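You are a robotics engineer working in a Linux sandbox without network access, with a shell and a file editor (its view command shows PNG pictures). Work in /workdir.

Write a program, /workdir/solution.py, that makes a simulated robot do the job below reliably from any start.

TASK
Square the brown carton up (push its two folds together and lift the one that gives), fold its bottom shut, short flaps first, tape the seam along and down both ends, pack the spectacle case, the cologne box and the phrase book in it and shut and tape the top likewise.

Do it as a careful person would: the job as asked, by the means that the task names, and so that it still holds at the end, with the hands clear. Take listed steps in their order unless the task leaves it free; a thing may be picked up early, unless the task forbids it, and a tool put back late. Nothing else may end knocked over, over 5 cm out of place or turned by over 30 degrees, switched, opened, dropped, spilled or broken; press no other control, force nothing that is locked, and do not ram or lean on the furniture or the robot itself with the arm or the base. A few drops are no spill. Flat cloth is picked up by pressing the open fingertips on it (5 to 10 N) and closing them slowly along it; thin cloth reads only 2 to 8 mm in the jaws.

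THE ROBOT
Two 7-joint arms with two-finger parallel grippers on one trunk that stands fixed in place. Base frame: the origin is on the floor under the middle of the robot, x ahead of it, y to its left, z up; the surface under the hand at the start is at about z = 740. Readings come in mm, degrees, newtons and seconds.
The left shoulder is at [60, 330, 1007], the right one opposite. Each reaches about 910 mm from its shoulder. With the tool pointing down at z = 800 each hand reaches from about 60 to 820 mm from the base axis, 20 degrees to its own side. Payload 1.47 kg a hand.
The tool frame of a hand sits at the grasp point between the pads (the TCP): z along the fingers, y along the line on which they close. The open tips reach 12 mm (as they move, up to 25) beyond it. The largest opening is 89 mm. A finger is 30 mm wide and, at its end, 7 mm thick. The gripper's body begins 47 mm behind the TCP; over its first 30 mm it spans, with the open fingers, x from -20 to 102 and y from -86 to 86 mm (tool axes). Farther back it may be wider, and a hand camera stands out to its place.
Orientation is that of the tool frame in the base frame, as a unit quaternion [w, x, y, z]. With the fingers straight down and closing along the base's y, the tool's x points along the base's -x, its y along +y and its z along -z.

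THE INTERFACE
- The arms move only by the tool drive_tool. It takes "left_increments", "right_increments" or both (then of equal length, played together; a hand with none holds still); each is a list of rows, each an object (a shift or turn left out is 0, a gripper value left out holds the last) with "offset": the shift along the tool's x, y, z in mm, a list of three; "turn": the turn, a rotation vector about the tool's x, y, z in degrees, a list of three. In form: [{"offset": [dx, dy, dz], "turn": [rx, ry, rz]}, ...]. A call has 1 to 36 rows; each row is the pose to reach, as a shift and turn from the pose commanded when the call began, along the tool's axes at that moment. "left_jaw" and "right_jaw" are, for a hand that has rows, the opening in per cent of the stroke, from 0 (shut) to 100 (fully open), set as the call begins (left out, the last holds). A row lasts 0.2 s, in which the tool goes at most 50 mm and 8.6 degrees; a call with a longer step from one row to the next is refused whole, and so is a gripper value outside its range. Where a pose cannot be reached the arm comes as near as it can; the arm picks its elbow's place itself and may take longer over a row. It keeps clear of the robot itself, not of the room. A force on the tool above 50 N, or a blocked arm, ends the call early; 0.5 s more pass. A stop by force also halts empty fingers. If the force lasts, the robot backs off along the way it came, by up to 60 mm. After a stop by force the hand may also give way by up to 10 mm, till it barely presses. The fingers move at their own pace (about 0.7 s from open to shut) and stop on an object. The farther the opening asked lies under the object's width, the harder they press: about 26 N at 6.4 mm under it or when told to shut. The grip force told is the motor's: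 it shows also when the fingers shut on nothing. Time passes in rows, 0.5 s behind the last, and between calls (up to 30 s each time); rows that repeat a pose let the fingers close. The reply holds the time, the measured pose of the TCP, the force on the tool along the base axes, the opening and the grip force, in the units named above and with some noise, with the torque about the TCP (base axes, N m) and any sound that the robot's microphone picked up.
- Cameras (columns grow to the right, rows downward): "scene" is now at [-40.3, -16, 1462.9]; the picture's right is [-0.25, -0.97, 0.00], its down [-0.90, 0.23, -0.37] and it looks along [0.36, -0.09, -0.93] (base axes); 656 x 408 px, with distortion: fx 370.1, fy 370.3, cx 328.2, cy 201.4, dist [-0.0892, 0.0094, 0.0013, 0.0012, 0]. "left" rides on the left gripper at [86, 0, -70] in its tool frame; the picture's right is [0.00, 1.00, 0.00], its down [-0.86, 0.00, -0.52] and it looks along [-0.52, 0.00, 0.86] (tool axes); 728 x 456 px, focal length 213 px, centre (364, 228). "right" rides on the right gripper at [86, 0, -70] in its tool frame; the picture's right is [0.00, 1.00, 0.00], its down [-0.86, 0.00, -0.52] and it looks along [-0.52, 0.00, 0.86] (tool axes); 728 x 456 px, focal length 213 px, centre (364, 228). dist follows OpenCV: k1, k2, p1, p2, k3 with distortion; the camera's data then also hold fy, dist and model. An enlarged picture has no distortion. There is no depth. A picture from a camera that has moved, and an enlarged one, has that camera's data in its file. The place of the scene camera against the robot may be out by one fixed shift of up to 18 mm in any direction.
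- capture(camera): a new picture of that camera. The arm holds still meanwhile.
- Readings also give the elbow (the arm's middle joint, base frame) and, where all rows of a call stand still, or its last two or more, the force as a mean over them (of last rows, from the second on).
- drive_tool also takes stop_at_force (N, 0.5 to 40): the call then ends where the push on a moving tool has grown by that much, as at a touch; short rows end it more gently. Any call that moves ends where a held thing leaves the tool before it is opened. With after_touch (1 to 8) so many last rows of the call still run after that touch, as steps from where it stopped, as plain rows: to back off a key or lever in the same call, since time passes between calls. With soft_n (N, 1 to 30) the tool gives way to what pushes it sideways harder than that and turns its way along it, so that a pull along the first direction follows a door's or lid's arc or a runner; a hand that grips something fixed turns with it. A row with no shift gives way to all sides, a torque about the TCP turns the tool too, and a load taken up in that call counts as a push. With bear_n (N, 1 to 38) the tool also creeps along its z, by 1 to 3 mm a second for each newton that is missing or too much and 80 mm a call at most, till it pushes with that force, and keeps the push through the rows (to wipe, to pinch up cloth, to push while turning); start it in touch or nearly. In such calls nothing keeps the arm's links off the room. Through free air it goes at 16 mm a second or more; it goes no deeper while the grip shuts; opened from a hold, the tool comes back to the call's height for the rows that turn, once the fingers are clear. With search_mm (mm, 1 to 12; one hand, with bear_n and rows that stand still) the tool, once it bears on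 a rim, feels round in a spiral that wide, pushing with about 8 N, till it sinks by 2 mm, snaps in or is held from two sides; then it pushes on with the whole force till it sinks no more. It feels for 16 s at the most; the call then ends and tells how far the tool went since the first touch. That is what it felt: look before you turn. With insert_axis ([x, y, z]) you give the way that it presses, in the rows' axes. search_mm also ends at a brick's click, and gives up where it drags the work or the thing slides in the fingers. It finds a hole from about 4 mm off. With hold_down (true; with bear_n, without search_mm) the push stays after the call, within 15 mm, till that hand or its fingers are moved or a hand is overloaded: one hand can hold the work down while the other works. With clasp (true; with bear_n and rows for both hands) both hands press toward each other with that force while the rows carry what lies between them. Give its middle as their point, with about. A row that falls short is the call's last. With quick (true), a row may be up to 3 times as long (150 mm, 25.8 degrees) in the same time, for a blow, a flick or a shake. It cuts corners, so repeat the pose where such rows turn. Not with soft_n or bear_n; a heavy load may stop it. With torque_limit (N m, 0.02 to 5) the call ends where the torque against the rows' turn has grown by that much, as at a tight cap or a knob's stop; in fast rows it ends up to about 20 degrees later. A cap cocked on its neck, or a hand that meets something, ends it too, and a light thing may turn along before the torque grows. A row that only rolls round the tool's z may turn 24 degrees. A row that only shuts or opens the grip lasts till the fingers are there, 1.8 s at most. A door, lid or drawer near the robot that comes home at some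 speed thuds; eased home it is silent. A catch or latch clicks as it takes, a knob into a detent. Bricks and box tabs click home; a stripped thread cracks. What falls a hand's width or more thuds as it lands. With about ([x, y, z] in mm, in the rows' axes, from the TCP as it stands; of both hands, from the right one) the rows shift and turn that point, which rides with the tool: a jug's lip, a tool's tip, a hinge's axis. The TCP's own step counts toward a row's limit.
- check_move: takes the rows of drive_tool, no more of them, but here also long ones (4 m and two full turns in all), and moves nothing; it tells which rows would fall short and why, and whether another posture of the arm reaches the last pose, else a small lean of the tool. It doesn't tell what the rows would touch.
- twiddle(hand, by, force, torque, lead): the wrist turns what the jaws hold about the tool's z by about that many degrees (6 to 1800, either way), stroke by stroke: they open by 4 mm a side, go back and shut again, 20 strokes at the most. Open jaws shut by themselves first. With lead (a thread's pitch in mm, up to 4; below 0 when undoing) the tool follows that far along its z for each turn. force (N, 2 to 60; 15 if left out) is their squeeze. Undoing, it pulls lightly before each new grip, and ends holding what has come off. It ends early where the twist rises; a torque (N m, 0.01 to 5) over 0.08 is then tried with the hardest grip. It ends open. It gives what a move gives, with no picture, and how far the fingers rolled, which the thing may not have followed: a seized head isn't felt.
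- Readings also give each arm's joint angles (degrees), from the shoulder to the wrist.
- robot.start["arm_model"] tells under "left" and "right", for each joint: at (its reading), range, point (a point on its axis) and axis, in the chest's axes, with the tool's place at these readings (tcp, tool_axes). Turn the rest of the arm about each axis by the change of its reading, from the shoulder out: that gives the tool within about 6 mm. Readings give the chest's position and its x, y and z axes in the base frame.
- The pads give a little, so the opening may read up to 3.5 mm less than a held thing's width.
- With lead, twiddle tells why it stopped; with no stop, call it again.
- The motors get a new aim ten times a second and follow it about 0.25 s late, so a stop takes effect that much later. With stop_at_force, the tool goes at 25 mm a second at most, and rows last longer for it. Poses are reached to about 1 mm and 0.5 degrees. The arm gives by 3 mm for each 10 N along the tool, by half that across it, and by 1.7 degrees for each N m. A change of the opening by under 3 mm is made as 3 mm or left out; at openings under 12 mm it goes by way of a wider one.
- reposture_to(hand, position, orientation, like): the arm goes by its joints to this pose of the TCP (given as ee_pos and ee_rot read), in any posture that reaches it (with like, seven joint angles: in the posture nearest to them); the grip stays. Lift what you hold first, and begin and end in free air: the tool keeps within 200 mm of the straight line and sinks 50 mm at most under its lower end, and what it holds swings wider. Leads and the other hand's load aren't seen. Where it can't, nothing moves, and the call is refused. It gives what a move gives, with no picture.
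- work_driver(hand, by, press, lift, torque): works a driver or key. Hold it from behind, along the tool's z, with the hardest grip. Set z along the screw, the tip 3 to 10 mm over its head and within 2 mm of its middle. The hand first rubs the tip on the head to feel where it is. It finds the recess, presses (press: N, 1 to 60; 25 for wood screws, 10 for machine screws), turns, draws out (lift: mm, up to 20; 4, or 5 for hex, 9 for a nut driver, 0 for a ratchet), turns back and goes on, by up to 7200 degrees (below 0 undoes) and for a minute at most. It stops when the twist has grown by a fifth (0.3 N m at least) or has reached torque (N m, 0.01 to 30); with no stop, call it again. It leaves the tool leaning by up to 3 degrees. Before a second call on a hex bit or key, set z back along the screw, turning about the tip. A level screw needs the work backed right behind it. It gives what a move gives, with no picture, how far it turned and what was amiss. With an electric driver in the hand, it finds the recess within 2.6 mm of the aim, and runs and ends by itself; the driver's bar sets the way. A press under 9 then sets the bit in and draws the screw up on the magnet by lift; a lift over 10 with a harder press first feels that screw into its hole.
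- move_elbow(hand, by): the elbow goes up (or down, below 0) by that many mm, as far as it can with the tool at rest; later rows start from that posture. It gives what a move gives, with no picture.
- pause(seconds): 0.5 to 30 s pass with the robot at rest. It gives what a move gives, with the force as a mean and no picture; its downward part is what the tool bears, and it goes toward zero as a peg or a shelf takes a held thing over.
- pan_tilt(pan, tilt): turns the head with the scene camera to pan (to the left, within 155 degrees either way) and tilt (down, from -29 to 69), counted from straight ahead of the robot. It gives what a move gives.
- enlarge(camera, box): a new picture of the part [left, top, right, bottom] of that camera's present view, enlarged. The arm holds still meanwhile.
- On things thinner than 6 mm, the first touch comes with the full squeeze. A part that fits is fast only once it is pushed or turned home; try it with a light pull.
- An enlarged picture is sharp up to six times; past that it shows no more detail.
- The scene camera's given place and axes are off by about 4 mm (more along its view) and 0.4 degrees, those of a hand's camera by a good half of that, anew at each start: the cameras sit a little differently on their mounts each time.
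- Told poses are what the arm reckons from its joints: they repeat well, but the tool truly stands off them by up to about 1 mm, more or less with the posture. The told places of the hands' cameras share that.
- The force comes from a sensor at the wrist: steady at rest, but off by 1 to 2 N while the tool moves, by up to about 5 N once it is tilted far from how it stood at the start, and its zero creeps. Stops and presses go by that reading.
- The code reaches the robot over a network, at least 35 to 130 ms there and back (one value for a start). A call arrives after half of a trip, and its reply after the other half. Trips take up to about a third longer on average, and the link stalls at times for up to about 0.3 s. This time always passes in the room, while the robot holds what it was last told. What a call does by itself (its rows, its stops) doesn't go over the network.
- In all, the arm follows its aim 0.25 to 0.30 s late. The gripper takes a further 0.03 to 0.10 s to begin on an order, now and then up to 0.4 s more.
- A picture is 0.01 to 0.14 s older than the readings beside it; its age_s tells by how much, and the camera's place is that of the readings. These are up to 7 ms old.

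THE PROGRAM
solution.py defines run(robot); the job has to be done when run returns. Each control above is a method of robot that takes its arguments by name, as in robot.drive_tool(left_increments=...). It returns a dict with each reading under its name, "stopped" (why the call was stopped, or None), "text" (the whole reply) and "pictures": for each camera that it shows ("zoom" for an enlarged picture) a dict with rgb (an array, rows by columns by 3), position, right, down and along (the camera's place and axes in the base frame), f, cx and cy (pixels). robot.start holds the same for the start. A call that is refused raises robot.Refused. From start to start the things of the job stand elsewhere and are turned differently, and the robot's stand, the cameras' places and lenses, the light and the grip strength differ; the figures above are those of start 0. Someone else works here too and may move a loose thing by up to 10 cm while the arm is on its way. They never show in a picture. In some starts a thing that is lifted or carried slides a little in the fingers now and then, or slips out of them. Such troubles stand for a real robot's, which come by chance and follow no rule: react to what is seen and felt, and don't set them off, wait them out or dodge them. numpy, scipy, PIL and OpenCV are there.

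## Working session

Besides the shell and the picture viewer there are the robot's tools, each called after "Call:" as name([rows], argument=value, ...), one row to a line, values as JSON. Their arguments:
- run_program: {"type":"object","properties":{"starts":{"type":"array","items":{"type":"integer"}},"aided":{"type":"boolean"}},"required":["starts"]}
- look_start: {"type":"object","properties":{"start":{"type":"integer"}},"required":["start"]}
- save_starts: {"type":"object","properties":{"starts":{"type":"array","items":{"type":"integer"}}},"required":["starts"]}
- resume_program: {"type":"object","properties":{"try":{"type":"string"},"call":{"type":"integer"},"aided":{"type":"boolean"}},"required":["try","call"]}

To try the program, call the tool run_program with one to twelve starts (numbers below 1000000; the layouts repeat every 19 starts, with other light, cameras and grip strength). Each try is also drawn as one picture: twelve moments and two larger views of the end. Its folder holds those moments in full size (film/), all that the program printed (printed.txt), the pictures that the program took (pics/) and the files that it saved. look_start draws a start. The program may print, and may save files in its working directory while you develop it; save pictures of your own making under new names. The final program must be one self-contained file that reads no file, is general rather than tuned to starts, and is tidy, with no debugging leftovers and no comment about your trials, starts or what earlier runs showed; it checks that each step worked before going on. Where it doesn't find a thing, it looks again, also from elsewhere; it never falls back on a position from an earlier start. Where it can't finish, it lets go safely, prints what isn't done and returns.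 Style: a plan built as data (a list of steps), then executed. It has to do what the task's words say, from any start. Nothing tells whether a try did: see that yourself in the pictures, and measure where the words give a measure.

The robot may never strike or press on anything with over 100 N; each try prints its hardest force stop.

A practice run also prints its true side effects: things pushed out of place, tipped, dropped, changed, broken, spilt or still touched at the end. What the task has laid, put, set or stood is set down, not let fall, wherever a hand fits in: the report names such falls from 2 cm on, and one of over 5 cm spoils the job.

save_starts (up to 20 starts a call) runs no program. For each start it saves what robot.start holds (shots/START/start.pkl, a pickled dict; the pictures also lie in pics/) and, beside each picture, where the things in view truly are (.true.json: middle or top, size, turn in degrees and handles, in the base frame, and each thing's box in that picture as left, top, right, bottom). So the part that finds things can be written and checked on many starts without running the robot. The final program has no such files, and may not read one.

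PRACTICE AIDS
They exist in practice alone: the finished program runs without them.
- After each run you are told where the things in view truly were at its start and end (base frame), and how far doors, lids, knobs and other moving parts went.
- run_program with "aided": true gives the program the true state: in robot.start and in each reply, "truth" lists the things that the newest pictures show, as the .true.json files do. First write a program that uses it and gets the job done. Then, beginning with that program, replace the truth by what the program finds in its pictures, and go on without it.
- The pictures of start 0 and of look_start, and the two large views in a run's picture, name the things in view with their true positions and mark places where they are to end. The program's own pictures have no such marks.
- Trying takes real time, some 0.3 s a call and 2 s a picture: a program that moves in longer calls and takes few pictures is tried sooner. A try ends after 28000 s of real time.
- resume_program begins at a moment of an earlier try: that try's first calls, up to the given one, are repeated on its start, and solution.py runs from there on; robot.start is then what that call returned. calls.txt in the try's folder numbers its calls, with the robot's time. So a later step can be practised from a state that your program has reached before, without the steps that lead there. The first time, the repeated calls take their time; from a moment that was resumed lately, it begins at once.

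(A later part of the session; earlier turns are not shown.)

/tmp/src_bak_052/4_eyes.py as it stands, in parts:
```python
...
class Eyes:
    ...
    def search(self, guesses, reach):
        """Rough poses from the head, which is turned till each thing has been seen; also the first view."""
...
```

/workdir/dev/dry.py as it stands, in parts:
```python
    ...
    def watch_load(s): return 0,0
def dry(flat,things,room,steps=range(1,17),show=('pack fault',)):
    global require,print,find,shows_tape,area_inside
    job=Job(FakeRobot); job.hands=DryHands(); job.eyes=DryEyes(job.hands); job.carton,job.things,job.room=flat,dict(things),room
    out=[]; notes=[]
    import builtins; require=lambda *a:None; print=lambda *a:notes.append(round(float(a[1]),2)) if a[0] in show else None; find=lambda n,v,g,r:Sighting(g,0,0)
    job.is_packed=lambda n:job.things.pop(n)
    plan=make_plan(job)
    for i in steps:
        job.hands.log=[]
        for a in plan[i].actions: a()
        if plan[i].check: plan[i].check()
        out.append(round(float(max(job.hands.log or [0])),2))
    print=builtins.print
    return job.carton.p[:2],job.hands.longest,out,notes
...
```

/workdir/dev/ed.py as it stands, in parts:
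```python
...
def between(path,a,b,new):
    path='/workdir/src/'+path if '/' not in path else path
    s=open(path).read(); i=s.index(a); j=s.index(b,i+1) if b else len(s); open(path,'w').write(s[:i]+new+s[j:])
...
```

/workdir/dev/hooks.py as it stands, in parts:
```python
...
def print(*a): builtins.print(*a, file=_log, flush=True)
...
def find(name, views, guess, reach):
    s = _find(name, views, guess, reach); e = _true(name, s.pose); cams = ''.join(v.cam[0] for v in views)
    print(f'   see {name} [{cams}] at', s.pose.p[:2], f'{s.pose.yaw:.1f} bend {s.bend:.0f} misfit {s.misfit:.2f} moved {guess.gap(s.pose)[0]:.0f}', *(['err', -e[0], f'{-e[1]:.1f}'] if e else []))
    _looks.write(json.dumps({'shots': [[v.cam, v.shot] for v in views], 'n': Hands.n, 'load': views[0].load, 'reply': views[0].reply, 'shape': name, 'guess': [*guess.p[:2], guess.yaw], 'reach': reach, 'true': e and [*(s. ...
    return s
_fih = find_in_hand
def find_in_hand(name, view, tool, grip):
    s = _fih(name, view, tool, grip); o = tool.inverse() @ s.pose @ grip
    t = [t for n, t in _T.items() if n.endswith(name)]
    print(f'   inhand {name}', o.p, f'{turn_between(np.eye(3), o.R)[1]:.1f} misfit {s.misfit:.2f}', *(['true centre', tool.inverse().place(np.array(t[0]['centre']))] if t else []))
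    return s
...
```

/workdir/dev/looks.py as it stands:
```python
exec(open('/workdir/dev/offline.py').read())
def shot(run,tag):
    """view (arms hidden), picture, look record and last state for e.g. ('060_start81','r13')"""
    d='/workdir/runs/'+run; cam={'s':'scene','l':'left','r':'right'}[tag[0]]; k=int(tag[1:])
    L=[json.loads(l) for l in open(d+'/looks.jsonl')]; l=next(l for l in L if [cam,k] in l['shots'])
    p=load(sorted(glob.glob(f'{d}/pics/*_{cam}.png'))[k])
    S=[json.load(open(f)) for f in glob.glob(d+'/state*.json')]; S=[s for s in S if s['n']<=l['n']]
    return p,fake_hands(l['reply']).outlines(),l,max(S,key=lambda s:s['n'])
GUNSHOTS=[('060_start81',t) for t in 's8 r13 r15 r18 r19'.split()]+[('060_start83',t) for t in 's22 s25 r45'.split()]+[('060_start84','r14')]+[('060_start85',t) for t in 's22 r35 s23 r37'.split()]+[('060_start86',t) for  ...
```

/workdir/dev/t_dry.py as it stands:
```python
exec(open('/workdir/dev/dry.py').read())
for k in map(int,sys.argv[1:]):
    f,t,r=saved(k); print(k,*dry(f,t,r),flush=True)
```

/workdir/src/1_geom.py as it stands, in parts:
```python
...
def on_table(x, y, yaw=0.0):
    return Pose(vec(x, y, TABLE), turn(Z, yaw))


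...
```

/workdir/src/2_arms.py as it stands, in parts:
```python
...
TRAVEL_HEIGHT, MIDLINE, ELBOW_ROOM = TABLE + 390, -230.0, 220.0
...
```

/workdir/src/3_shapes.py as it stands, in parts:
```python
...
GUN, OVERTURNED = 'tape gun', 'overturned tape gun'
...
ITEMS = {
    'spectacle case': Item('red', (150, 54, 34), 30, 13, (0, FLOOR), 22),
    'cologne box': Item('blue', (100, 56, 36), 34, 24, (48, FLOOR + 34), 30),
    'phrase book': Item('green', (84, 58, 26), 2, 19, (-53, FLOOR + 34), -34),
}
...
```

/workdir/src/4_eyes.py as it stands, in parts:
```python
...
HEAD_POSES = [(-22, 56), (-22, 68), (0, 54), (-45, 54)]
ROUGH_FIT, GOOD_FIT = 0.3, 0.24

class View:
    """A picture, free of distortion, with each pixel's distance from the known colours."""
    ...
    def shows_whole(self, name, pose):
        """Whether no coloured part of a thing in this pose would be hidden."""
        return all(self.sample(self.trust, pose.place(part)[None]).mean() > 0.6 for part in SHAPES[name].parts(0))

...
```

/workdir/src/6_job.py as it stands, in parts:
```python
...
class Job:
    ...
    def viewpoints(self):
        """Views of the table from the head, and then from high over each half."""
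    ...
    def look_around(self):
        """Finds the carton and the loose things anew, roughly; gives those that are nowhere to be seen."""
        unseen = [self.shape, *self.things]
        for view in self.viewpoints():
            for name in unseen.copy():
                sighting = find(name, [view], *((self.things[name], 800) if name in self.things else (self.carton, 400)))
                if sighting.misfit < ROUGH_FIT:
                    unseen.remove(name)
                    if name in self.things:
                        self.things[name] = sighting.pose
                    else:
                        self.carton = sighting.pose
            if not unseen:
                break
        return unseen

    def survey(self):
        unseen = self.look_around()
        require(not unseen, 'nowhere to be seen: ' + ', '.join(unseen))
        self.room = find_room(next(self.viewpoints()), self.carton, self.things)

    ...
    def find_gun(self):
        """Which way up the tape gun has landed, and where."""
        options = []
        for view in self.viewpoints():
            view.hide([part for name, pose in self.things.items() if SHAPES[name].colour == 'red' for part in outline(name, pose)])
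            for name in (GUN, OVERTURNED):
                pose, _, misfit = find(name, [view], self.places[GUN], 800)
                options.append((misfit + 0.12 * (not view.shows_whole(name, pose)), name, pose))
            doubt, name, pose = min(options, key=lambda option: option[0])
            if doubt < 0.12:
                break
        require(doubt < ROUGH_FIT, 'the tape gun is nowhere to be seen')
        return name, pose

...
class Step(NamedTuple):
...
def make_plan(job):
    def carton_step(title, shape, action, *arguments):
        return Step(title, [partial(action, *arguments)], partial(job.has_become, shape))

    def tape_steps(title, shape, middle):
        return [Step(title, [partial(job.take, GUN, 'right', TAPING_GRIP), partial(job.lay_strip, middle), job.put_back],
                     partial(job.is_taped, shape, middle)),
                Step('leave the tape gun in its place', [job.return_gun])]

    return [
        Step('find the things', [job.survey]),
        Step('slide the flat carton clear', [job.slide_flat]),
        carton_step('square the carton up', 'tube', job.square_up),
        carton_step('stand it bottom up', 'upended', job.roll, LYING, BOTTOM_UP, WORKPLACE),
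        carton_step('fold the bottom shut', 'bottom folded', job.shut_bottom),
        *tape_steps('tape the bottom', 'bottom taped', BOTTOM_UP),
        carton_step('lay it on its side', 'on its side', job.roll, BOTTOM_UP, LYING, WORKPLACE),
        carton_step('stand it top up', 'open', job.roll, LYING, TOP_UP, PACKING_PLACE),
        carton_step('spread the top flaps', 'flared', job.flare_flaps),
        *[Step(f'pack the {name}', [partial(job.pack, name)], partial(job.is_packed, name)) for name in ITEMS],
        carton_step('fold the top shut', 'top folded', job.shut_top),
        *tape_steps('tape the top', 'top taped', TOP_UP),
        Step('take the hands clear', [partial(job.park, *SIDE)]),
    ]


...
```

```bash
cd /workdir && cp -r src /tmp/src_bak_063 && dev/do <<'E'
sub(E,"ROUGH_FIT, GOOD_FIT = 0.3, 0.24","ROUGH_FIT, GOOD_FIT, SURE_FIT = 0.3, 0.24, 0.09")
sub(E,'''def find_in_hand(name''','''def search(name, view, guess, reach):
    """How doubtful the best match in a wide view is, and its pose; what is partly hidden may be something else."""
    pose, _, misfit = find(name, [view], guess, reach)
    return misfit + 0.12 * (not view.shows_whole(name, pose)), pose


def find_in_hand(name''')
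between(J,"        unseen = [self.shape, *self.things]\n","    def survey(self):",'''        guesses = {self.shape: (self.carton, 400), **{name: (pose, 800) for name, pose in self.things.items()}}
        doubts = dict.fromkeys(guesses, ROUGH_FIT)
        poses = {name: pose for name, (pose, _) in guesses.items()}
        for view in self.viewpoints():
            for name in [name for name in guesses if doubts[name] > SURE_FIT]:
                doubt, pose = search(name, view, *guesses[name])
                if doubt < doubts[name]:
                    doubts[name], poses[name] = doubt, pose
            if max(doubts.values()) <= SURE_FIT:
                break
        self.carton, self.things = poses.pop(self.shape), poses
        return [name for name in doubts if doubts[name] == ROUGH_FIT]

''')
sub(J,'''            for name in (GUN, OVERTURNED):
                pose, _, misfit = find(name, [view], self.places[GUN], 800)
                options.append((misfit + 0.12 * (not view.shows_whole(name, pose)), name, pose))
            doubt, name, pose = min(options, key=lambda option: option[0])
            if doubt < 0.12:
''','''            options += [(*search(name, view, self.places[GUN], 800), name) for name in (GUN, OVERTURNED)]
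            doubt, pose, name = min(options, key=lambda option: option[0])
            if doubt <= SURE_FIT:
''')
sub(J,'''        Step('slide the flat carton clear', [job.slide_flat]),
        carton_step('square the carton up', 'tube', job.square_up),
''','''        Step('square the carton up', [job.slide_flat, job.square_up], partial(job.has_become, 'tube')),
''')
E
sed -n 55,78p src/6_job.py
cat > dev/t_survey.py <<'E'
exec(open('/workdir/dev/looks.py').read())
for d in sorted(glob.glob('/workdir/runs/'+sys.argv[1])):
    r=d.split('/')[-1]
    try: p,b,l,s=shot(r,'s1')
    except Exception as e: print(r,'no'); continue
    v=View(p,b); g=on_table(450,MIDLINE)
    print(r,*[f'{n[:5]} {search(n,v,g,400 if n=="flat" else 800)[0]:.2f}' for n in ['flat',GUN,*ITEMS]],flush=True)
E
python3 dev/t_survey.py '063*'; python3 dev/t_survey.py '058*'
```

```text
    def look_around(self):
        """Finds the carton and the loose things anew, roughly; gives those that are nowhere to be seen."""
        guesses = {self.shape: (self.carton, 400), **{name: (pose, 800) for name, pose in self.things.items()}}
        doubts = dict.fromkeys(guesses, ROUGH_FIT)
        poses = {name: pose for name, (pose, _) in guesses.items()}
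        for view in self.viewpoints():
            for name in [name for name in guesses if doubts[name] > SURE_FIT]:
                doubt, pose = search(name, view, *guesses[name])
                if doubt < doubts[name]:
                    doubts[name], poses[name] = doubt, pose
            if max(doubts.values()) <= SURE_FIT:
                break
        self.carton, self.things = poses.pop(self.shape), poses
        return [name for name in doubts if doubts[name] == ROUGH_FIT]

    def survey(self):
        unseen = self.look_around()
        require(not unseen, 'nowhere to be seen: ' + ', '.join(unseen))
        self.room = find_room(next(self.viewpoints()), self.carton, self.things)

    def home_in(self, name, guess, hover):
        """Keeps hands at hover(pose) till their cameras find the thing where they are aimed."""
        for _ in range(4):
063_start100 flat 0.02 tape  0.02 spect 0.03 colog 0.02 phras 0.02
063_start101 flat 0.02 tape  0.02 spect 0.05 colog 0.03 phras 0.02
063_start102 flat 0.02 tape  0.02 spect 0.03 colog 0.02 phras 0.02
063_start103 flat 0.18 tape  0.23 spect 0.03 colog 0.02 phras 0.02
063_start104 flat 0.02 tape  0.02 spect 0.03 colog 0.02 phras 0.02
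063_start105 flat 0.04 tape  0.19 spect 0.04 colog 0.02 phras 0.02
063_start106 flat 0.02 tape  0.14 spect 0.03 colog 0.02 phras 0.04
063_start95 flat 0.02 tape  0.02 spect 0.03 colog 0.02 phras 0.02
063_start96 flat 0.02 tape  0.02 spect 0.07 colog 0.02 phras 0.02
063_start97 flat 0.02 tape  0.03 spect 0.05 colog 0.02 phras 0.02
063_start98 flat 0.02 tape  0.02 spect 0.06 colog 0.02 phras 0.02
063_start99 flat 0.02 tape  0.16 spect 0.03 colog 0.02 phras 0.02
058_start73 flat 0.02 tape  0.02 spect 0.04 colog 0.02 phras 0.02
058_start74 flat 0.02 tape  0.02 spect 0.05 colog 0.02 phras 0.02
058_start75 flat 0.02 tape  0.02 spect 0.03 colog 0.02 phras 0.02
058_start76 flat 0.02 tape  0.02 spect 0.04 colog 0.03 phras 0.02
058_start77 flat 0.02 tape  0.02 spect 0.08 colog 0.02 phras 0.02
058_start78 flat 0.02 tape  0.02 spect 0.03 colog 0.02 phras 0.02
058_start79 flat 0.02 tape  0.02 spect 0.05 colog 0.02 phras 0.02
058_start80 flat 0.02 tape  0.15 spect 0.02 colog 0.02 phras 0.02
```

```bash
cd /workdir && sed -i 's/steps=range(1,17)/steps=range(1,16)/' dev/dry.py && dev/build quiet && python3 dev/t_dry.py 8
```

```text
8 [ 380. -210.] [1656.4  186. ] [0.15, 0.58, 0.04, 0.7, 0.0, 0.43, 0.71, 0.12, 0.17, 0.05, 0.07, 0.37, 0.69, 0.0, 0.17] [0.14, 0.05, 0.07]
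```

Call:
run_program(starts=[103,107,108,109,110,111,112,113], aided=true)

```text
start 103: the program ran to its end; ended at 1044 s after 557 calls; force stops 0; side effects: none; picture: runs/064_start103/film.png
truly, at the start (base frame, mm): brown carton middle [383.0, -134.0, 742.0], turned -81.0 degrees; spectacle case middle [286.0, 146.0, 757.0], turned -161.0 degrees; brown carton inside top [341.0, -140.0, 813.0], turned -81.0 degrees; cologne box middle [453.0, 92.0, 758.0], turned -124.0 degrees; phrase book middle [572.0, 122.0, 753.0], turned -6.0 degrees; brown carton back top flap middle [487.0, -259.0, 751.0], turned to 0.0 degrees (shut 90.0, open 0.0); brown carton back wall middle [404.0, -272.0, 751.0], turned to 178.0 degrees (shut 90.0, open 0.0); carton leaflet middle [732.0, -258.0, 873.0], turned -98.0 degrees; brown carton front top flap middle [465.0, -121.0, 742.0], turned to 0.0 degrees (shut 90.0, open 0.0); brown carton back bottom flap middle [321.0, -285.0, 751.0], turned to 0.0 degrees (shut 90.0, open 0.0); brown carton left top flap middle [456.0, -87.0, 748.0], turned to 0.0 degrees (shut 90.0, open 0.0); brown carton left wall middle [377.0, -99.0, 748.0], turned to 2.0 degrees (shut 90.0, open 0.0); red tape gun middle [390.0, -501.0, 769.0], turned 18.0 degrees; brown carton front bottom flap middle [300.0, -146.0, 742.0], turned to 0.0 degrees (shut 90.0, open 0.0); brown carton left bottom flap middle [298.0, -111.0, 748.0], turned to 0.0 degrees (shut 90.0, open 0.0); cover of the grey paperback book middle [730.0, 370.0, 1069.0], turned to -0.0 degrees (shut 0.0, open 180.0)
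truly, at the end (base frame, mm): brown carton middle [470.0, -210.0, 790.0], turned -87.0 degrees; red tape gun middle [391.0, -501.0, 769.0], turned 20.0 degrees; brown carton right top flap middle [401.0, -288.0, 834.0], turned to 90.0 degrees (shut 90.0, open 0.0); brown carton right wall middle [405.0, -324.0, 790.0], turned to 87.3 degrees (shut 90.0, open 0.0)
truly, parts that move: brown carton back top flap turns from 90 (shut) to 0 (open) degrees: 0 at the start, -87.1 to 90.3 on the way, 90.3 at the end; brown carton back wall turns from 90 (shut) to 0 (open) degrees: 178 at the start, 53 to 178 on the way, 92.7 at the end; brown carton front top flap turns from 90 (shut) to 0 (open) degrees: 0 at the start, -86.5 to 90.3 on the way, 90.3 at the end; brown carton back bottom flap turns from 90 (shut) to 0 (open) degrees: 0 at the start, 0 to 90.5 on the way, 90.1 at the end; brown carton left top flap turns from 90 (shut) to 0 (open) degrees: 0 at the start, 0 to 102.7 on the way, 90 at the end; brown carton left wall turns from 90 (shut) to 0 (open) degrees: 2 at the start, 2 to 127 on the way, 87.3 at the end; brown carton front bottom flap turns from 90 (shut) to 0 (open) degrees: 0 at the start, 0 to 90.5 on the way, 90.1 at the end; brown carton left bottom flap turns from 90 (shut) to 0 (open) degrees: 0 at the start, 0 to 163 on the way, 89.8 at the end

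start 107: the program ran to its end; ended at 1059 s after 540 calls; force stops 0; side effects: none; picture: runs/064_start107/film.png
truly, at the start (base frame, mm): brown carton middle [496.0, -109.0, 742.0], turned -110.0 degrees; spectacle case middle [352.0, 152.0, 757.0], turned 177.0 degrees; brown carton inside top [456.0, -95.0, 813.0], turned -110.0 degrees; cologne box middle [543.0, 79.0, 758.0], turned -119.0 degrees; phrase book middle [685.0, 155.0, 753.0], turned 83.0 degrees; brown carton back bottom flap middle [369.0, -212.0, 751.0], turned to 0.0 degrees (shut 90.0, open 0.0); brown carton back wall middle [447.0, -241.0, 751.0], turned to 178.0 degrees (shut 90.0, open 0.0); brown carton back top flap middle [526.0, -270.0, 751.0], turned to 0.0 degrees (shut 90.0, open 0.0); brown carton front bottom flap middle [417.0, -80.0, 742.0], turned to 0.0 degrees (shut 90.0, open 0.0); brown carton left bottom flap middle [433.0, -49.0, 748.0], turned to 0.0 degrees (shut 90.0, open 0.0); brown carton left wall middle [508.0, -76.0, 748.0], turned to 2.0 degrees (shut 90.0, open 0.0); brown carton front top flap middle [574.0, -138.0, 742.0], turned to 0.0 degrees (shut 90.0, open 0.0); brown carton left top flap middle [583.0, -104.0, 748.0], turned to 0.0 degrees (shut 90.0, open 0.0); grey paperback book middle [780.0, 420.0, 1055.0], turned -84.0 degrees; front half of the grey paperback book middle [780.0, 420.0, 1064.0], turned to -0.0 degrees (shut 0.0, open 180.0); cover of the grey paperback book middle [780.0, 420.0, 1069.0], turned to -0.0 degrees (shut 0.0, open 180.0)
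truly, at the end (base frame, mm): brown carton middle [461.0, -208.0, 790.0], turned -87.0 degrees; brown carton right top flap middle [392.0, -286.0, 834.0], turned to 90.0 degrees (shut 90.0, open 0.0); brown carton right wall middle [395.0, -321.0, 790.0], turned to 87.3 degrees (shut 90.0, open 0.0)
truly, parts that move: brown carton back bottom flap turns from 90 (shut) to 0 (open) degrees: 0 at the start, -0.2 to 90.6 on the way, 90.1 at the end; brown carton back wall turns from 90 (shut) to 0 (open) degrees: 178 at the start, 53.8 to 178 on the way, 92.7 at the end; brown carton back top flap turns from 90 (shut) to 0 (open) degrees: 0 at the start, -86.1 to 90.3 on the way, 90.3 at the end; brown carton front bottom flap turns from 90 (shut) to 0 (open) degrees: 0 at the start, -0.1 to 90.5 on the way, 90.1 at the end; brown carton left bottom flap turns from 90 (shut) to 0 (open) degrees: 0 at the start, 0 to 162.7 on the way, 89.8 at the end; brown carton left wall turns from 90 (shut) to 0 (open) degrees: 2 at the start, 2 to 126.2 on the way, 87.3 at the end; brown carton front top flap turns from 90 (shut) to 0 (open) degrees: 0 at the start, -87.1 to 90.3 on the way, 90.3 at the end; brown carton left top flap turns from 90 (shut) to 0 (open) degrees: 0 at the start, 0 to 102.7 on the way, 90 at the end

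start 108: the program ran to its end; ended at 1207 s after 662 calls; force stops 0; side effects: none; picture: runs/064_start108/film.png
truly, at the start (base frame, mm): brown carton middle [514.0, -129.0, 742.0], turned -87.0 degrees; spectacle case middle [381.0, 82.0, 757.0], turned -142.0 degrees; brown carton inside top [472.0, -132.0, 813.0], turned -87.0 degrees; cologne box middle [624.0, 48.0, 758.0], turned 109.0 degrees; phrase book middle [637.0, 174.0, 753.0], turned -96.0 degrees; brown carton front bottom flap middle [430.0, -134.0, 742.0], turned to 0.0 degrees (shut 90.0, open 0.0); brown carton left bottom flap middle [432.0, -99.0, 748.0], turned to 0.0 degrees (shut 90.0, open 0.0); brown carton back bottom flap middle [439.0, -274.0, 751.0], turned to 0.0 degrees (shut 90.0, open 0.0); brown carton left wall middle [512.0, -94.0, 748.0], turned to 2.0 degrees (shut 90.0, open 0.0); brown carton back wall middle [522.0, -269.0, 751.0], turned to 178.0 degrees (shut 90.0, open 0.0); brown carton left top flap middle [592.0, -89.0, 748.0], turned to 0.0 degrees (shut 90.0, open 0.0); brown carton front top flap middle [598.0, -124.0, 742.0], turned to 0.0 degrees (shut 90.0, open 0.0); brown carton back top flap middle [606.0, -264.0, 751.0], turned to 0.0 degrees (shut 90.0, open 0.0); carton leaflet middle [767.0, -259.0, 873.0], turned -89.0 degrees; red tape gun middle [488.0, -467.0, 769.0], turned -6.0 degrees; grey paperback book middle [780.0, 420.0, 1055.0], turned -84.0 degrees
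truly, at the end (base frame, mm): brown carton middle [466.0, -210.0, 790.0], turned -88.0 degrees; brown carton right top flap middle [396.0, -287.0, 834.0], turned to 90.0 degrees (shut 90.0, open 0.0); brown carton right wall middle [399.0, -322.0, 790.0], turned to 87.3 degrees (shut 90.0, open 0.0)
truly, parts that move: brown carton front bottom flap turns from 90 (shut) to 0 (open) degrees: 0 at the start, 0 to 90.5 on the way, 90.1 at the end; brown carton left bottom flap turns from 90 (shut) to 0 (open) degrees: 0 at the start, 0 to 163.5 on the way, 89.8 at the end; brown carton back bottom flap turns from 90 (shut) to 0 (open) degrees: 0 at the start, 0 to 90.4 on the way, 90.1 at the end; brown carton left wall turns from 90 (shut) to 0 (open) degrees: 2 at the start, 2 to 126.9 on the way, 87.3 at the end; brown carton back wall turns from 90 (shut) to 0 (open) degrees: 178 at the start, 53.1 to 178 on the way, 92.7 at the end; brown carton left top flap turns from 90 (shut) to 0 (open) degrees: 0 at the start, 0 to 102.7 on the way, 90 at the end; brown carton front top flap turns from 90 (shut) to 0 (open) degrees: 0 at the start, -86.3 to 90.3 on the way, 90.3 at the end; brown carton back top flap turns from 90 (shut) to 0 (open) degrees: 0 at the start, -85.5 to 90.3 on the way, 90.3 at the end

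start 109: the program ran to its end; ended at 1007 s after 536 calls; force stops 0; side effects: none; picture: runs/064_start109/film.png
truly, at the start (base frame, mm): brown carton middle [507.0, -224.0, 742.0], turned -99.0 degrees; spectacle case middle [321.0, 55.0, 757.0], turned 101.0 degrees; brown carton inside top [466.0, -217.0, 813.0], turned -99.0 degrees; cologne box middle [466.0, 5.0, 758.0], turned -130.0 degrees; phrase book middle [619.0, 68.0, 753.0], turned 26.0 degrees; brown carton back bottom flap middle [403.0, -348.0, 751.0], turned to 0.0 degrees (shut 90.0, open 0.0); brown carton front bottom flap middle [425.0, -210.0, 742.0], turned to 0.0 degrees (shut 90.0, open 0.0); brown carton left bottom flap middle [434.0, -176.0, 748.0], turned to 0.0 degrees (shut 90.0, open 0.0); brown carton back wall middle [485.0, -362.0, 751.0], turned to 178.0 degrees (shut 90.0, open 0.0); brown carton left wall middle [513.0, -189.0, 748.0], turned to 2.0 degrees (shut 90.0, open 0.0); brown carton back top flap middle [568.0, -375.0, 751.0], turned to 0.0 degrees (shut 90.0, open 0.0); grey paperback book middle [780.0, 320.0, 1055.0], turned -84.0 degrees; brown carton front top flap middle [590.0, -237.0, 742.0], turned to 0.0 degrees (shut 90.0, open 0.0); brown carton left top flap middle [592.0, -201.0, 748.0], turned to 0.0 degrees (shut 90.0, open 0.0); cover of the grey paperback book middle [780.0, 320.0, 1069.0], turned to -0.0 degrees (shut 0.0, open 180.0); red tape gun middle [473.0, -552.0, 769.0], turned 2.0 degrees
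truly, at the end (base frame, mm): brown carton middle [470.0, -225.0, 790.0], turned -86.0 degrees; brown carton right top flap middle [402.0, -304.0, 834.0], turned to 90.0 degrees (shut 90.0, open 0.0); brown carton right wall middle [406.0, -340.0, 790.0], turned to 87.3 degrees (shut 90.0, open 0.0); brown carton back top flap middle [363.0, -239.0, 838.0], turned to 90.3 degrees (shut 90.0, open 0.0)
truly, parts that move: brown carton back bottom flap turns from 90 (shut) to 0 (open) degrees: 0 at the start, 0 to 90.5 on the way, 90.1 at the end; brown carton front bottom flap turns from 90 (shut) to 0 (open) degrees: 0 at the start, 0 to 90.5 on the way, 90.1 at the end; brown carton left bottom flap turns from 90 (shut) to 0 (open) degrees: 0 at the start, 0 to 162.5 on the way, 89.8 at the end; brown carton back wall turns from 90 (shut) to 0 (open) degrees: 178 at the start, 52.4 to 178 on the way, 92.7 at the end; brown carton left wall turns from 90 (shut) to 0 (open) degrees: 2 at the start, 2 to 127.6 on the way, 87.3 at the end; brown carton back top flap turns from 90 (shut) to 0 (open) degrees: 0 at the start, -85.5 to 90.3 on the way, 90.3 at the end; brown carton front top flap turns from 90 (shut) to 0 (open) degrees: 0 at the start, -85.8 to 90.3 on the way, 90.3 at the end; brown carton left top flap turns from 90 (shut) to 0 (open) degrees: 0 at the start, 0 to 102.7 on the way, 90 at the end

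start 110: the program ran to its end; ended at 1065 s after 567 calls; force stops 0; side effects: none; picture: runs/064_start110/film.png
truly, at the start (base frame, mm): brown carton middle [554.0, -229.0, 742.0], turned -79.0 degrees; spectacle case middle [403.0, 137.0, 757.0], turned -162.0 degrees; brown carton inside top [513.0, -237.0, 813.0], turned -79.0 degrees; cologne box middle [417.0, -11.0, 758.0], turned -36.0 degrees; phrase book middle [560.0, -1.0, 753.0], turned -30.0 degrees; brown carton left bottom flap middle [469.0, -210.0, 748.0], turned to 0.0 degrees (shut 90.0, open 0.0); brown carton front bottom flap middle [472.0, -245.0, 742.0], turned to 0.0 degrees (shut 90.0, open 0.0); brown carton left wall middle [547.0, -195.0, 748.0], turned to 2.0 degrees (shut 90.0, open 0.0); brown carton back bottom flap middle [499.0, -383.0, 751.0], turned to 0.0 degrees (shut 90.0, open 0.0); brown carton left top flap middle [626.0, -180.0, 748.0], turned to 0.0 degrees (shut 90.0, open 0.0); brown carton back wall middle [581.0, -367.0, 751.0], turned to 178.0 degrees (shut 90.0, open 0.0); brown carton front top flap middle [637.0, -213.0, 742.0], turned to 0.0 degrees (shut 90.0, open 0.0); brown carton back top flap middle [663.0, -351.0, 751.0], turned to 0.0 degrees (shut 90.0, open 0.0)
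truly, at the end (base frame, mm): brown carton middle [484.0, -238.0, 790.0], turned -88.0 degrees; brown carton right top flap middle [414.0, -315.0, 834.0], turned to 90.0 degrees (shut 90.0, open 0.0); brown carton right wall middle [417.0, -351.0, 790.0], turned to 87.3 degrees (shut 90.0, open 0.0); brown carton back top flap middle [376.0, -249.0, 838.0], turned to 90.3 degrees (shut 90.0, open 0.0)
truly, parts that move: brown carton left bottom flap turns from 90 (shut) to 0 (open) degrees: 0 at the start, 0 to 162.9 on the way, 89.8 at the end; brown carton front bottom flap turns from 90 (shut) to 0 (open) degrees: 0 at the start, 0 to 90.5 on the way, 90.1 at the end; brown carton left wall turns from 90 (shut) to 0 (open) degrees: 2 at the start, 2 to 126.9 on the way, 87.3 at the end; brown carton back bottom flap turns from 90 (shut) to 0 (open) degrees: 0 at the start, 0 to 90.5 on the way, 90.1 at the end; brown carton left top flap turns from 90 (shut) to 0 (open) degrees: 0 at the start, 0 to 102.7 on the way, 90 at the end; brown carton back wall turns from 90 (shut) to 0 (open) degrees: 178 at the start, 53.1 to 178 on the way, 92.7 at the end; brown carton front top flap turns from 90 (shut) to 0 (open) degrees: 0 at the start, -87 to 90.3 on the way, 90.3 at the end; brown carton back top flap turns from 90 (shut) to 0 (open) degrees: 0 at the start, -86.5 to 90.3 on the way, 90.3 at the end

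start 111: the program ran to its end; ended at 1012 s after 542 calls; force stops 0; side effects: none; picture: runs/064_start111/film.png
truly, at the start (base frame, mm): brown carton middle [481.0, -174.0, 742.0], turned -102.0 degrees; spectacle case middle [335.0, 131.0, 757.0], turned 141.0 degrees; brown carton inside top [440.0, -165.0, 813.0], turned -102.0 degrees; cologne box middle [535.0, 173.0, 758.0], turned 83.0 degrees; phrase book middle [505.0, 34.0, 753.0], turned 139.0 degrees; brown carton back wall middle [451.0, -311.0, 751.0], turned to 178.0 degrees (shut 90.0, open 0.0); brown carton back top flap middle [533.0, -329.0, 751.0], turned to 0.0 degrees (shut 90.0, open 0.0); brown carton back bottom flap middle [369.0, -293.0, 751.0], turned to 0.0 degrees (shut 90.0, open 0.0); brown carton left wall middle [488.0, -140.0, 748.0], turned to 2.0 degrees (shut 90.0, open 0.0); brown carton front top flap middle [563.0, -192.0, 742.0], turned to 0.0 degrees (shut 90.0, open 0.0); brown carton front bottom flap middle [399.0, -157.0, 742.0], turned to 0.0 degrees (shut 90.0, open 0.0); brown carton left top flap middle [567.0, -157.0, 748.0], turned to 0.0 degrees (shut 90.0, open 0.0); brown carton left bottom flap middle [410.0, -123.0, 748.0], turned to 0.0 degrees (shut 90.0, open 0.0); red tape gun middle [483.0, -514.0, 769.0], turned -8.0 degrees; carton leaflet middle [751.0, -118.0, 873.0], turned -83.0 degrees
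truly, at the end (base frame, mm): brown carton middle [465.0, -210.0, 790.0], turned -88.0 degrees; brown carton right top flap middle [394.0, -287.0, 834.0], turned to 90.0 degrees (shut 90.0, open 0.0); brown carton right wall middle [397.0, -323.0, 790.0], turned to 87.3 degrees (shut 90.0, open 0.0)
truly, parts that move: brown carton back wall turns from 90 (shut) to 0 (open) degrees: 178 at the start, 53.1 to 178 on the way, 92.7 at the end; brown carton back top flap turns from 90 (shut) to 0 (open) degrees: 0 at the start, -87 to 90.3 on the way, 90.3 at the end; brown carton back bottom flap turns from 90 (shut) to 0 (open) degrees: 0 at the start, 0 to 90.5 on the way, 90.1 at the end; brown carton left wall turns from 90 (shut) to 0 (open) degrees: 2 at the start, 2 to 126.9 on the way, 87.3 at the end; brown carton front top flap turns from 90 (shut) to 0 (open) degrees: 0 at the start, -86 to 90.3 on the way, 90.3 at the end; brown carton front bottom flap turns from 90 (shut) to 0 (open) degrees: 0 at the start, 0 to 90.5 on the way, 90.1 at the end; brown carton left top flap turns from 90 (shut) to 0 (open) degrees: 0 at the start, 0 to 102.7 on the way, 90 at the end; brown carton left bottom flap turns from 90 (shut) to 0 (open) degrees: 0 at the start, 0 to 162.6 on the way, 89.8 at the end

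start 112: the program ran to its end; ended at 1115 s after 611 calls; force stops 0; side effects: none; picture: runs/064_start112/film.png
truly, at the start (base frame, mm): brown carton middle [526.0, -129.0, 742.0], turned -109.0 degrees; spectacle case middle [420.0, 186.0, 757.0], turned -179.0 degrees; brown carton inside top [486.0, -115.0, 813.0], turned -109.0 degrees; cologne box middle [443.0, 87.0, 758.0], turned -58.0 degrees; phrase book middle [656.0, 189.0, 753.0], turned 139.0 degrees; brown carton back bottom flap middle [402.0, -234.0, 751.0], turned to 0.0 degrees (shut 90.0, open 0.0); brown carton back wall middle [481.0, -261.0, 751.0], turned to 178.0 degrees (shut 90.0, open 0.0); brown carton front bottom flap middle [447.0, -102.0, 742.0], turned to 0.0 degrees (shut 90.0, open 0.0); brown carton left bottom flap middle [462.0, -70.0, 748.0], turned to 0.0 degrees (shut 90.0, open 0.0); brown carton left wall middle [538.0, -95.0, 748.0], turned to 2.0 degrees (shut 90.0, open 0.0); brown carton back top flap middle [561.0, -288.0, 751.0], turned to 0.0 degrees (shut 90.0, open 0.0); brown carton front top flap middle [606.0, -156.0, 742.0], turned to 0.0 degrees (shut 90.0, open 0.0); brown carton left top flap middle [613.0, -121.0, 748.0], turned to 0.0 degrees (shut 90.0, open 0.0); carton leaflet middle [797.0, -156.0, 873.0], turned -100.0 degrees
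truly, at the end (base frame, mm): brown carton middle [479.0, -209.0, 790.0], turned -88.0 degrees; brown carton right top flap middle [409.0, -286.0, 834.0], turned to 90.0 degrees (shut 90.0, open 0.0); brown carton right wall middle [411.0, -322.0, 790.0], turned to 87.3 degrees (shut 90.0, open 0.0)
truly, parts that move: brown carton back bottom flap turns from 90 (shut) to 0 (open) degrees: 0 at the start, 0 to 90.5 on the way, 90.1 at the end; brown carton back wall turns from 90 (shut) to 0 (open) degrees: 178 at the start, 53.1 to 178 on the way, 92.7 at the end; brown carton front bottom flap turns from 90 (shut) to 0 (open) degrees: 0 at the start, 0 to 90.5 on the way, 90 at the end; brown carton left bottom flap turns from 90 (shut) to 0 (open) degrees: 0 at the start, 0 to 162.5 on the way, 89.8 at the end; brown carton left wall turns from 90 (shut) to 0 (open) degrees: 2 at the start, 2 to 126.9 on the way, 87.3 at the end; brown carton back top flap turns from 90 (shut) to 0 (open) degrees: 0 at the start, -86.6 to 90.3 on the way, 90.3 at the end; brown carton front top flap turns from 90 (shut) to 0 (open) degrees: 0 at the start, -86 to 90.3 on the way, 90.3 at the end; brown carton left top flap turns from 90 (shut) to 0 (open) degrees: 0 at the start, 0 to 102.6 on the way, 90 at the end

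start 113: the program ran to its end; ended at 1023 s after 574 calls; force stops 0; side effects: none; picture: runs/064_start113/film.png
truly, at the start (base frame, mm): brown carton middle [339.0, -163.0, 742.0], turned -81.0 degrees; spectacle case middle [340.0, 138.0, 757.0], turned 8.0 degrees; brown carton inside top [297.0, -169.0, 813.0], turned -81.0 degrees; cologne box middle [351.0, 33.0, 758.0], turned -78.0 degrees; phrase book middle [655.0, 81.0, 753.0], turned 138.0 degrees; brown carton back top flap middle [443.0, -288.0, 751.0], turned to 0.0 degrees (shut 90.0, open 0.0); brown carton back wall middle [360.0, -301.0, 751.0], turned to 178.0 degrees (shut 90.0, open 0.0); brown carton back bottom flap middle [277.0, -314.0, 751.0], turned to 0.0 degrees (shut 90.0, open 0.0); carton leaflet middle [650.0, -222.0, 873.0], turned -100.0 degrees; brown carton front top flap middle [421.0, -150.0, 742.0], turned to 0.0 degrees (shut 90.0, open 0.0); brown carton left top flap middle [412.0, -116.0, 748.0], turned to 0.0 degrees (shut 90.0, open 0.0); brown carton left wall middle [333.0, -128.0, 748.0], turned to 2.0 degrees (shut 90.0, open 0.0); brown carton front bottom flap middle [256.0, -176.0, 742.0], turned to 0.0 degrees (shut 90.0, open 0.0); red tape gun middle [515.0, -580.0, 769.0], turned 11.0 degrees; brown carton left bottom flap middle [254.0, -140.0, 748.0], turned to 0.0 degrees (shut 90.0, open 0.0); grey paperback book middle [730.0, 370.0, 1055.0], turned -84.0 degrees
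truly, at the end (base frame, mm): brown carton middle [444.0, -204.0, 790.0], turned -88.0 degrees; brown carton right top flap middle [374.0, -282.0, 834.0], turned to 90.0 degrees (shut 90.0, open 0.0); brown carton right wall middle [377.0, -317.0, 790.0], turned to 87.3 degrees (shut 90.0, open 0.0); brown carton back top flap middle [337.0, -215.0, 838.0], turned to 90.3 degrees (shut 90.0, open 0.0)
truly, parts that move: brown carton back top flap turns from 90 (shut) to 0 (open) degrees: 0 at the start, -85.2 to 90.3 on the way, 90.3 at the end; brown carton back wall turns from 90 (shut) to 0 (open) degrees: 178 at the start, 53 to 178 on the way, 92.7 at the end; brown carton back bottom flap turns from 90 (shut) to 0 (open) degrees: 0 at the start, 0 to 90.5 on the way, 90.1 at the end; brown carton front top flap turns from 90 (shut) to 0 (open) degrees: 0 at the start, -87.3 to 90.3 on the way, 90.3 at the end; brown carton left top flap turns from 90 (shut) to 0 (open) degrees: 0 at the start, 0 to 102.7 on the way, 90 at the end; brown carton left wall turns from 90 (shut) to 0 (open) degrees: 2 at the start, 2 to 127 on the way, 87.3 at the end; brown carton front bottom flap turns from 90 (shut) to 0 (open) degrees: 0 at the start, 0 to 90.5 on the way, 90.1 at the end; brown carton left bottom flap turns from 90 (shut) to 0 (open) degrees: 0 at the start, 0 to 162.5 on the way, 89.7 at the end
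```

```bash
cd /workdir; dev/m 64 n=10 | cut -c1-150
```

```text
##### 064_start103 step 15 rr|r|||r|rrrrrrr|r|rr|s rr|r|||r|rrrrrrr|r|rr|s
 [0] see tape gun [s] at [337.9 507.1] -127.8 bend 0 misfit 0.11 moved 746 err [ 74.3 1089.2] 34.2
 [0] see tape gun [s] at [329.9 511.5] -129.5 bend 0 misfit 0.08 moved 751 err [ 68.7 1089.8] 32.5
 [0] see tape gun [s] at [128.2 188.9] -172.2 bend 18 misfit 0.34 moved 528 err [-114.8 659.5] -10.2
 [0] see tape gun [s] at [268.3 20.6] -50.5 bend -0 misfit 0.32 moved 310 err [-172.9 662.8] 21.5
##### 064_start107 step 15 rrr|r|||r|rrrrrr|r|rr|s rr|r|||r|rrrrrrr|r|rr|s

##### 064_start108 step 15 rr|r|||r|rrrrrrr|r|rrr|s rr|r|||r|rrrrrrr|r|rrr|s
 [4] at lay_strip:1423 enter:1032 begin:489 withdraw:436 move:397 play:354 check_load:384 call 
 [4] Could not tape the bottom: the tape gun slipped out of the fingers.
 [4] see overturned tape gun [s] at [ 599.1 -473.9] 5.7 bend 2 misfit 0.10 moved 64
 [4] tape left [ 0 2 0 -1 1 6 -3 1 1]
 [10] at pack:1503 move:397 play:354 check_load:384 call 382
 [10] Could not pack the cologne box: the cologne box slipped out of the fingers.
 [10] see cologne box [r] at [633.7 47. ] 24.5 bend 0 misfit 0.18 moved 13 err [-1.3 -1. ] -1.5
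 [10] at pack:1502 take:1386 move:397 play:354 check_load:384 call 404
 [10] Could not pack the cologne box: the cologne box slipped out of the fingers.
 [10] see cologne box [r] at [637.4 48.3] 24.6 bend -0 misfit 0.20 moved 13 err [-1.6 -1.7] -0.4
 ... 8 more
##### 064_start109 step 15 rr|r|||r|rrrrrrr|r|rrr|s rr|r|||r|rrrrrrr|r|rrr|s

##### 064_start110 step 15 rr|r|||r|rrrrrrr|r|rrr|s rr|r|||r|rrrrrrr|r|rrr|s
 [4] 209 >> heard: thud
 [4] at put_back:1403 enter:1032 begin:498 reposture:477 check_load:384 call 209
 [4] Could not tape the bottom: the tape gun slipped out of the fingers.
 [4] see tape gun [s] at [ 699. -540.8] 50.4 bend 0 misfit 0.04 moved 112
 [4] see overturned tape gun [s] at [ 636. -487.1] 56.3 bend 0 misfit 0.15 moved 194
##### 064_start111 step 15 rrr|r|||r|rrrrrrr|r|rrr|s rr|r|||r|rrrrrrr|r|rr|s
 [0] see cologne box [s] at [564.3 186. ] -6.0 bend 0 misfit 0.02 moved 431 err [29.3 13. ] 1.0
 [10] inhand cologne box [-2. 0.9 1. ] -1.8 misfit 0.19 true centre [-21.6 0.4 16.4]
##### 064_start112 step 15 rr|r|||r|rrrrrrr|r|rr|s rr|r|||r|rrrrrrr|r|rr|s
 [4] at lay_strip:1423 enter:1032 begin:489 withdraw:436 move:397 play:354 check_load:384 call 
 [4] Could not tape the bottom: the tape gun slipped out of the fingers.
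 [4] see overturned tape gun [s] at [ 650. -458.3] 24.2 bend 0 misfit 0.39 moved 155
 [4] tape left [-1 -1 -2 7 3 3 0 -1 0]
 [4] seated at 35.88335
 [11] 415 >> heard: thud
 [11] at pack:1503 move:397 play:354 check_load:384 call 415
 [11] Could not pack the phrase book: the phrase book slipped out of the fingers.
 [11] see phrase book [s] at [587.6 96.7] 99.5 bend -0 misfit 0.02 moved 114 err [ 0.6 -2.3] -1.5
##### 064_start113 step 15 rrr|r|||r|rrrrrrr|r|rrr|s rr|r|||r|rrrrrrr|r|rr|s
 [4] inhand tape gun [-7.9 -3.4 10. ] -11.1 misfit 0.04 true centre [ 18.2 -16.8 56.2]
 [4] inhand tape gun [-6.6 -3. 9.3] -12.0 misfit 0.03 true centre [ 18. -15.9 56.1]
 [9] see spectacle case [l] at [349.7 138.7] 7.5 bend 0 misfit 0.08 moved 10 err [9.7 0.7] -0.5
 [11] pack fault 139.3
```

View /workdir/runs/064_start103/film.png

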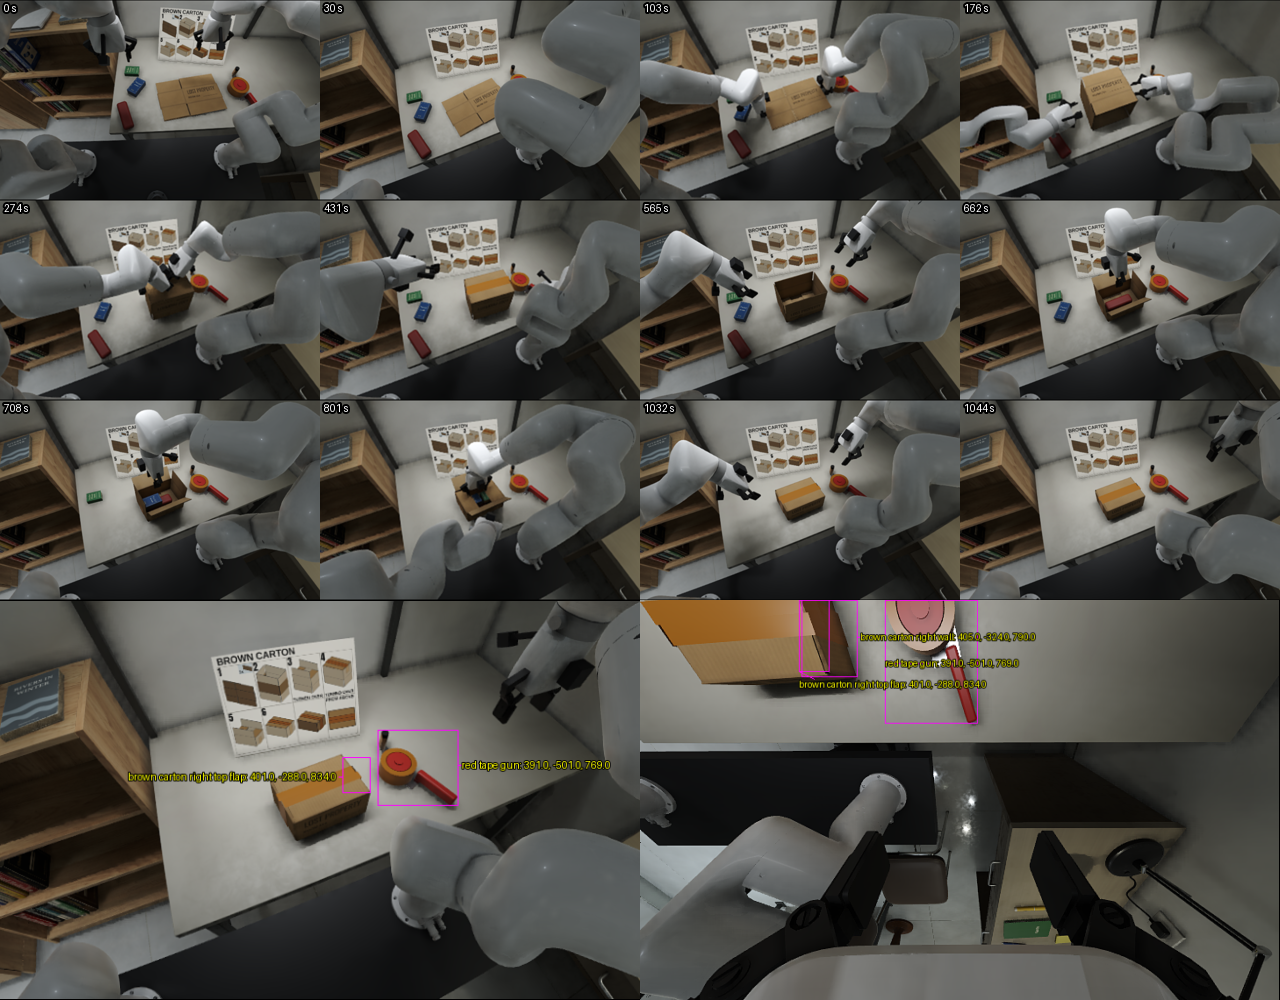

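```bash
cd /workdir && awk '/^== 10/,/^== 11/' runs/064_start108/log.txt | cut -c1-150; echo; awk '/^== 4/,/^== 6/' runs/064_start112/log.txt | cut -c1-150; cat runs/064_start108/printed.txt | head
```

```text
== 10 pack the cologne box call 369 t 667
pack fault 0.0794826411247165
   371 l q [32 17 -6 67  1 95 44] fault 0.08
   see cologne box [l] at [625.2  50.3] 17.7 bend -0 misfit 0.08 moved 11 err [1.2 2.3] -1.3
   inhand cologne box [-3.1 -0.8  4.4] -1.1 misfit 0.08 true centre [-19.8   0.4  16.6]
   382 >> stopped in row 4 (left hand): the held thing left the tool; the commanded pose is now the measured one
   at ['pack:1503', 'move:397', 'play:354', 'check_load:384'] call 382
Could not pack the cologne box: the cologne box slipped out of the fingers.
   385 l q [-32 -39 -11 123  -7  95 -41] fault 0.14
   see flared [s] at [ 378.9 -207.5] 1.9 bend 3 misfit 0.05 moved 10
   see cologne box [s] at [629.7  58.9] 24.1 bend -0 misfit 0.02 moved 10 err [-5.3 10.9] -1.9
   see phrase book [s] at [626.6 185.8] -5.5 bend 0 misfit 0.02 moved 0 err [-10.4  11.8] 0.5
   see tape gun [s] at [ 619.4 -527.8] -5.4 bend -0 misfit 0.02 moved 7
area 0.0
pack fault 0.08654345714080325
   394 r q [ -9  16  -4  69   1  94 -37] fault 0.09
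   see cologne box [r] at [633.7  47. ] 24.5 bend 0 misfit 0.18 moved 13 err [-1.3 -1. ] -1.5
   inhand cologne box [-2.5  0.7  5.7] -1.1 misfit 0.14 true centre [-16.8  -0.5  16.8]
   404 >> stopped in row 3 (right hand): the held thing left the tool; the commanded pose is now the measured one
   at ['pack:1502', 'take:1386', 'move:397', 'play:354', 'check_load:384'] call 404
Could not pack the cologne box: the cologne box slipped out of the fingers.
   407 r q [-42 -38  -5 123  -3  95 -46] fault 0.08
   see flared [s] at [ 378.7 -207.5] 2.4 bend 2 misfit 0.04 moved 0
   see cologne box [s] at [635.1  61.2] 24.1 bend 0 misfit 0.02 moved 14 err [-3.9 11.2] -0.9
   see phrase book [s] at [626.6 185.8] -5.5 bend 0 misfit 0.02 moved 0 err [-10.4  11.8] 0.5
   see tape gun [s] at [ 619.4 -527.8] -5.4 bend 0 misfit 0.02 moved 0
area 0.0
pack fault 0.10685590113245637
   416 r q [-10  16  -2  68   0  94 -36] fault 0.11
   see cologne box [r] at [637.4  48.3] 24.6 bend -0 misfit 0.20 moved 13 err [-1.6 -1.7] -0.4
   inhand cologne box [-2.7  0.5  6. ] -1.6 misfit 0.17 true centre [-15.8  -0.5  16.5]
   see flared [r] at [ 386.6 -210.6] 1.8 bend -5 misfit 0.03 moved 8 err [-0.9  1.4] -0.2
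   inhand cologne box [-0.2 -1.   6.8] -5.9 misfit 0.09 true centre [-16.8   0.5  16.3]
seated at 2.0310462109138143
area 0.9071929225298868
   peek  wall 87 87 B 90 90 90 90 T 0 0 -42 -42 [459, -206, 790] -88 90
== 11 pack the phrase book call 439 t 810

== 4 tape the bottom call 133 t 264
   135 l q [-22 -40 -16 122 -11  96 -36] fault 0.17
   139 r q [ -3 -30 -23 136  -2  28 -13] fault 0.70
   see tape gun [r] at [ 671.4 -611.1] -13.6 bend 2 misfit 0.02 moved 20 err [-0.3  0.9] 0.4
   see tape gun [r] at [ 671.1 -611.8] -13.8 bend 4 misfit 0.02 moved 1 err [-0.4  0.6] 0.2
   inhand tape gun [ 2.3 -0.4 -3.7] 0.1 misfit 0.03 true centre [ 37.4 -17.2  41.1]
   152 >> stopped in row 5 (right hand): the held thing left the tool; the commanded pose is now the measured one
   at ['lay_strip:1423', 'enter:1032', 'begin:489', 'withdraw:436', 'move:397', 'play:354', 'check_load:384'] call 152
Could not tape the bottom: the tape gun slipped out of the fingers.
   154 r q [-19 -41 -18 122 -12  97 -34] fault 0.08
   see bottom folded [s] at [ 391.5 -260.8] -2.0 bend 1 misfit 0.03 moved 11
   see spectacle case [s] at [418.1 184.6] 0.7 bend 5 misfit 0.04 moved 1 err [-1.9 -1.4] -0.3
   see cologne box [s] at [444.7  84.6] 30.4 bend -0 misfit 0.02 moved 0 err [ 1.7 -2.4] -1.6
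   see phrase book [s] at [657.1 188.7] 46.8 bend -0 misfit 0.02 moved 0 err [ 1.1 -0.3] -2.2
   see tape gun [s] at [ 680.5 -623.3] -1.1 bend 0 misfit 0.02 moved 15
   see overturned tape gun [s] at [ 650.  -458.3] 24.2 bend 0 misfit 0.39 moved 155
   162 l q [ 30 -14   2 113  30  66 112] fault 0.16
   163 r q [-21 -10 -17 103  23 105  56] fault 0.10
   see bottom taped [lr] at [ 393.7 -249.6] -1.1 bend -0 misfit 0.05 moved 11 err [1.2 0.9] 0.9
   tape left [-1 -1 -2  7  3  3  0 -1  0]
   170 l q [-42 -38  -5 123  -3  95 -46] fault 0.17
   174 r q [-23 -22 -13 128  32  39 -55] fault 0.65
   see tape gun [r] at [ 676.8 -603.5] -0.7 bend -0 misfit 0.02 moved 20 err [-1.1  0.5] 0.3
   see tape gun [r] at [ 677.8 -603. ] -0.5 bend -0 misfit 0.02 moved 1 err [-0.2  0.4] 0.5
   inhand tape gun [ 1.7 -0.6 -3.6] 0.3 misfit 0.03 true centre [ 37.1 -17.5  41.1]
   188 r q [-24 -19   2  96   0 103 -19] fault 0.11
   189 l q [ 43 -49  13 157   0  13  12] fault 0.20
   see bottom folded [lr] at [ 391.6 -254.2] -1.7 bend 4 misfit 0.04 moved 7 err [-0.9 -3.7] 0.3
   inhand tape gun [ 1.7 -0.4 -5.2] -1.3 misfit 0.03 true centre [ 36.6 -16.8  41.7]
lift -1
   224 >> heard: rip, rip, rip, rip, rip, rip
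   heard rr|r|||r|rrrrrrr|r|rr|s
   241 r q [-84 -40  36 120  53  60 -47] fault 0.67
   inhand tape gun [ 2.6 -1.1 -2.2] -1.8 misfit 0.03 true centre [ 36.4 -17.5  42.7]
seated at 35.883359469786456
   251 l q [ 39 -14  -4 114  28  64 114] fault 0.13
   252 r q [-68 -12  23 103  29 108  50] fault 0.16
   see bottom taped [lr] at [ 393.1 -252.2] -1.3 bend 0 misfit 0.04 moved 2 err [1.1 0.3] 0.7
   tape left [103 104 104 104 103 105 105  86  77]
   tape right [103 104 104 103 105 104 106  82  79]
   peek  wall 87 87 B 95 95 90 90 T 0 0 0 ? [320, -247, 859] -92 90
== 5 leave the tape gun in its place call 258 t 467
   peek  wall 87 87 B 95 95 90 90 T 0 0 0 ? [320, -247, 859] -92 90
== 6 lay it on its side call 259 t 467
```

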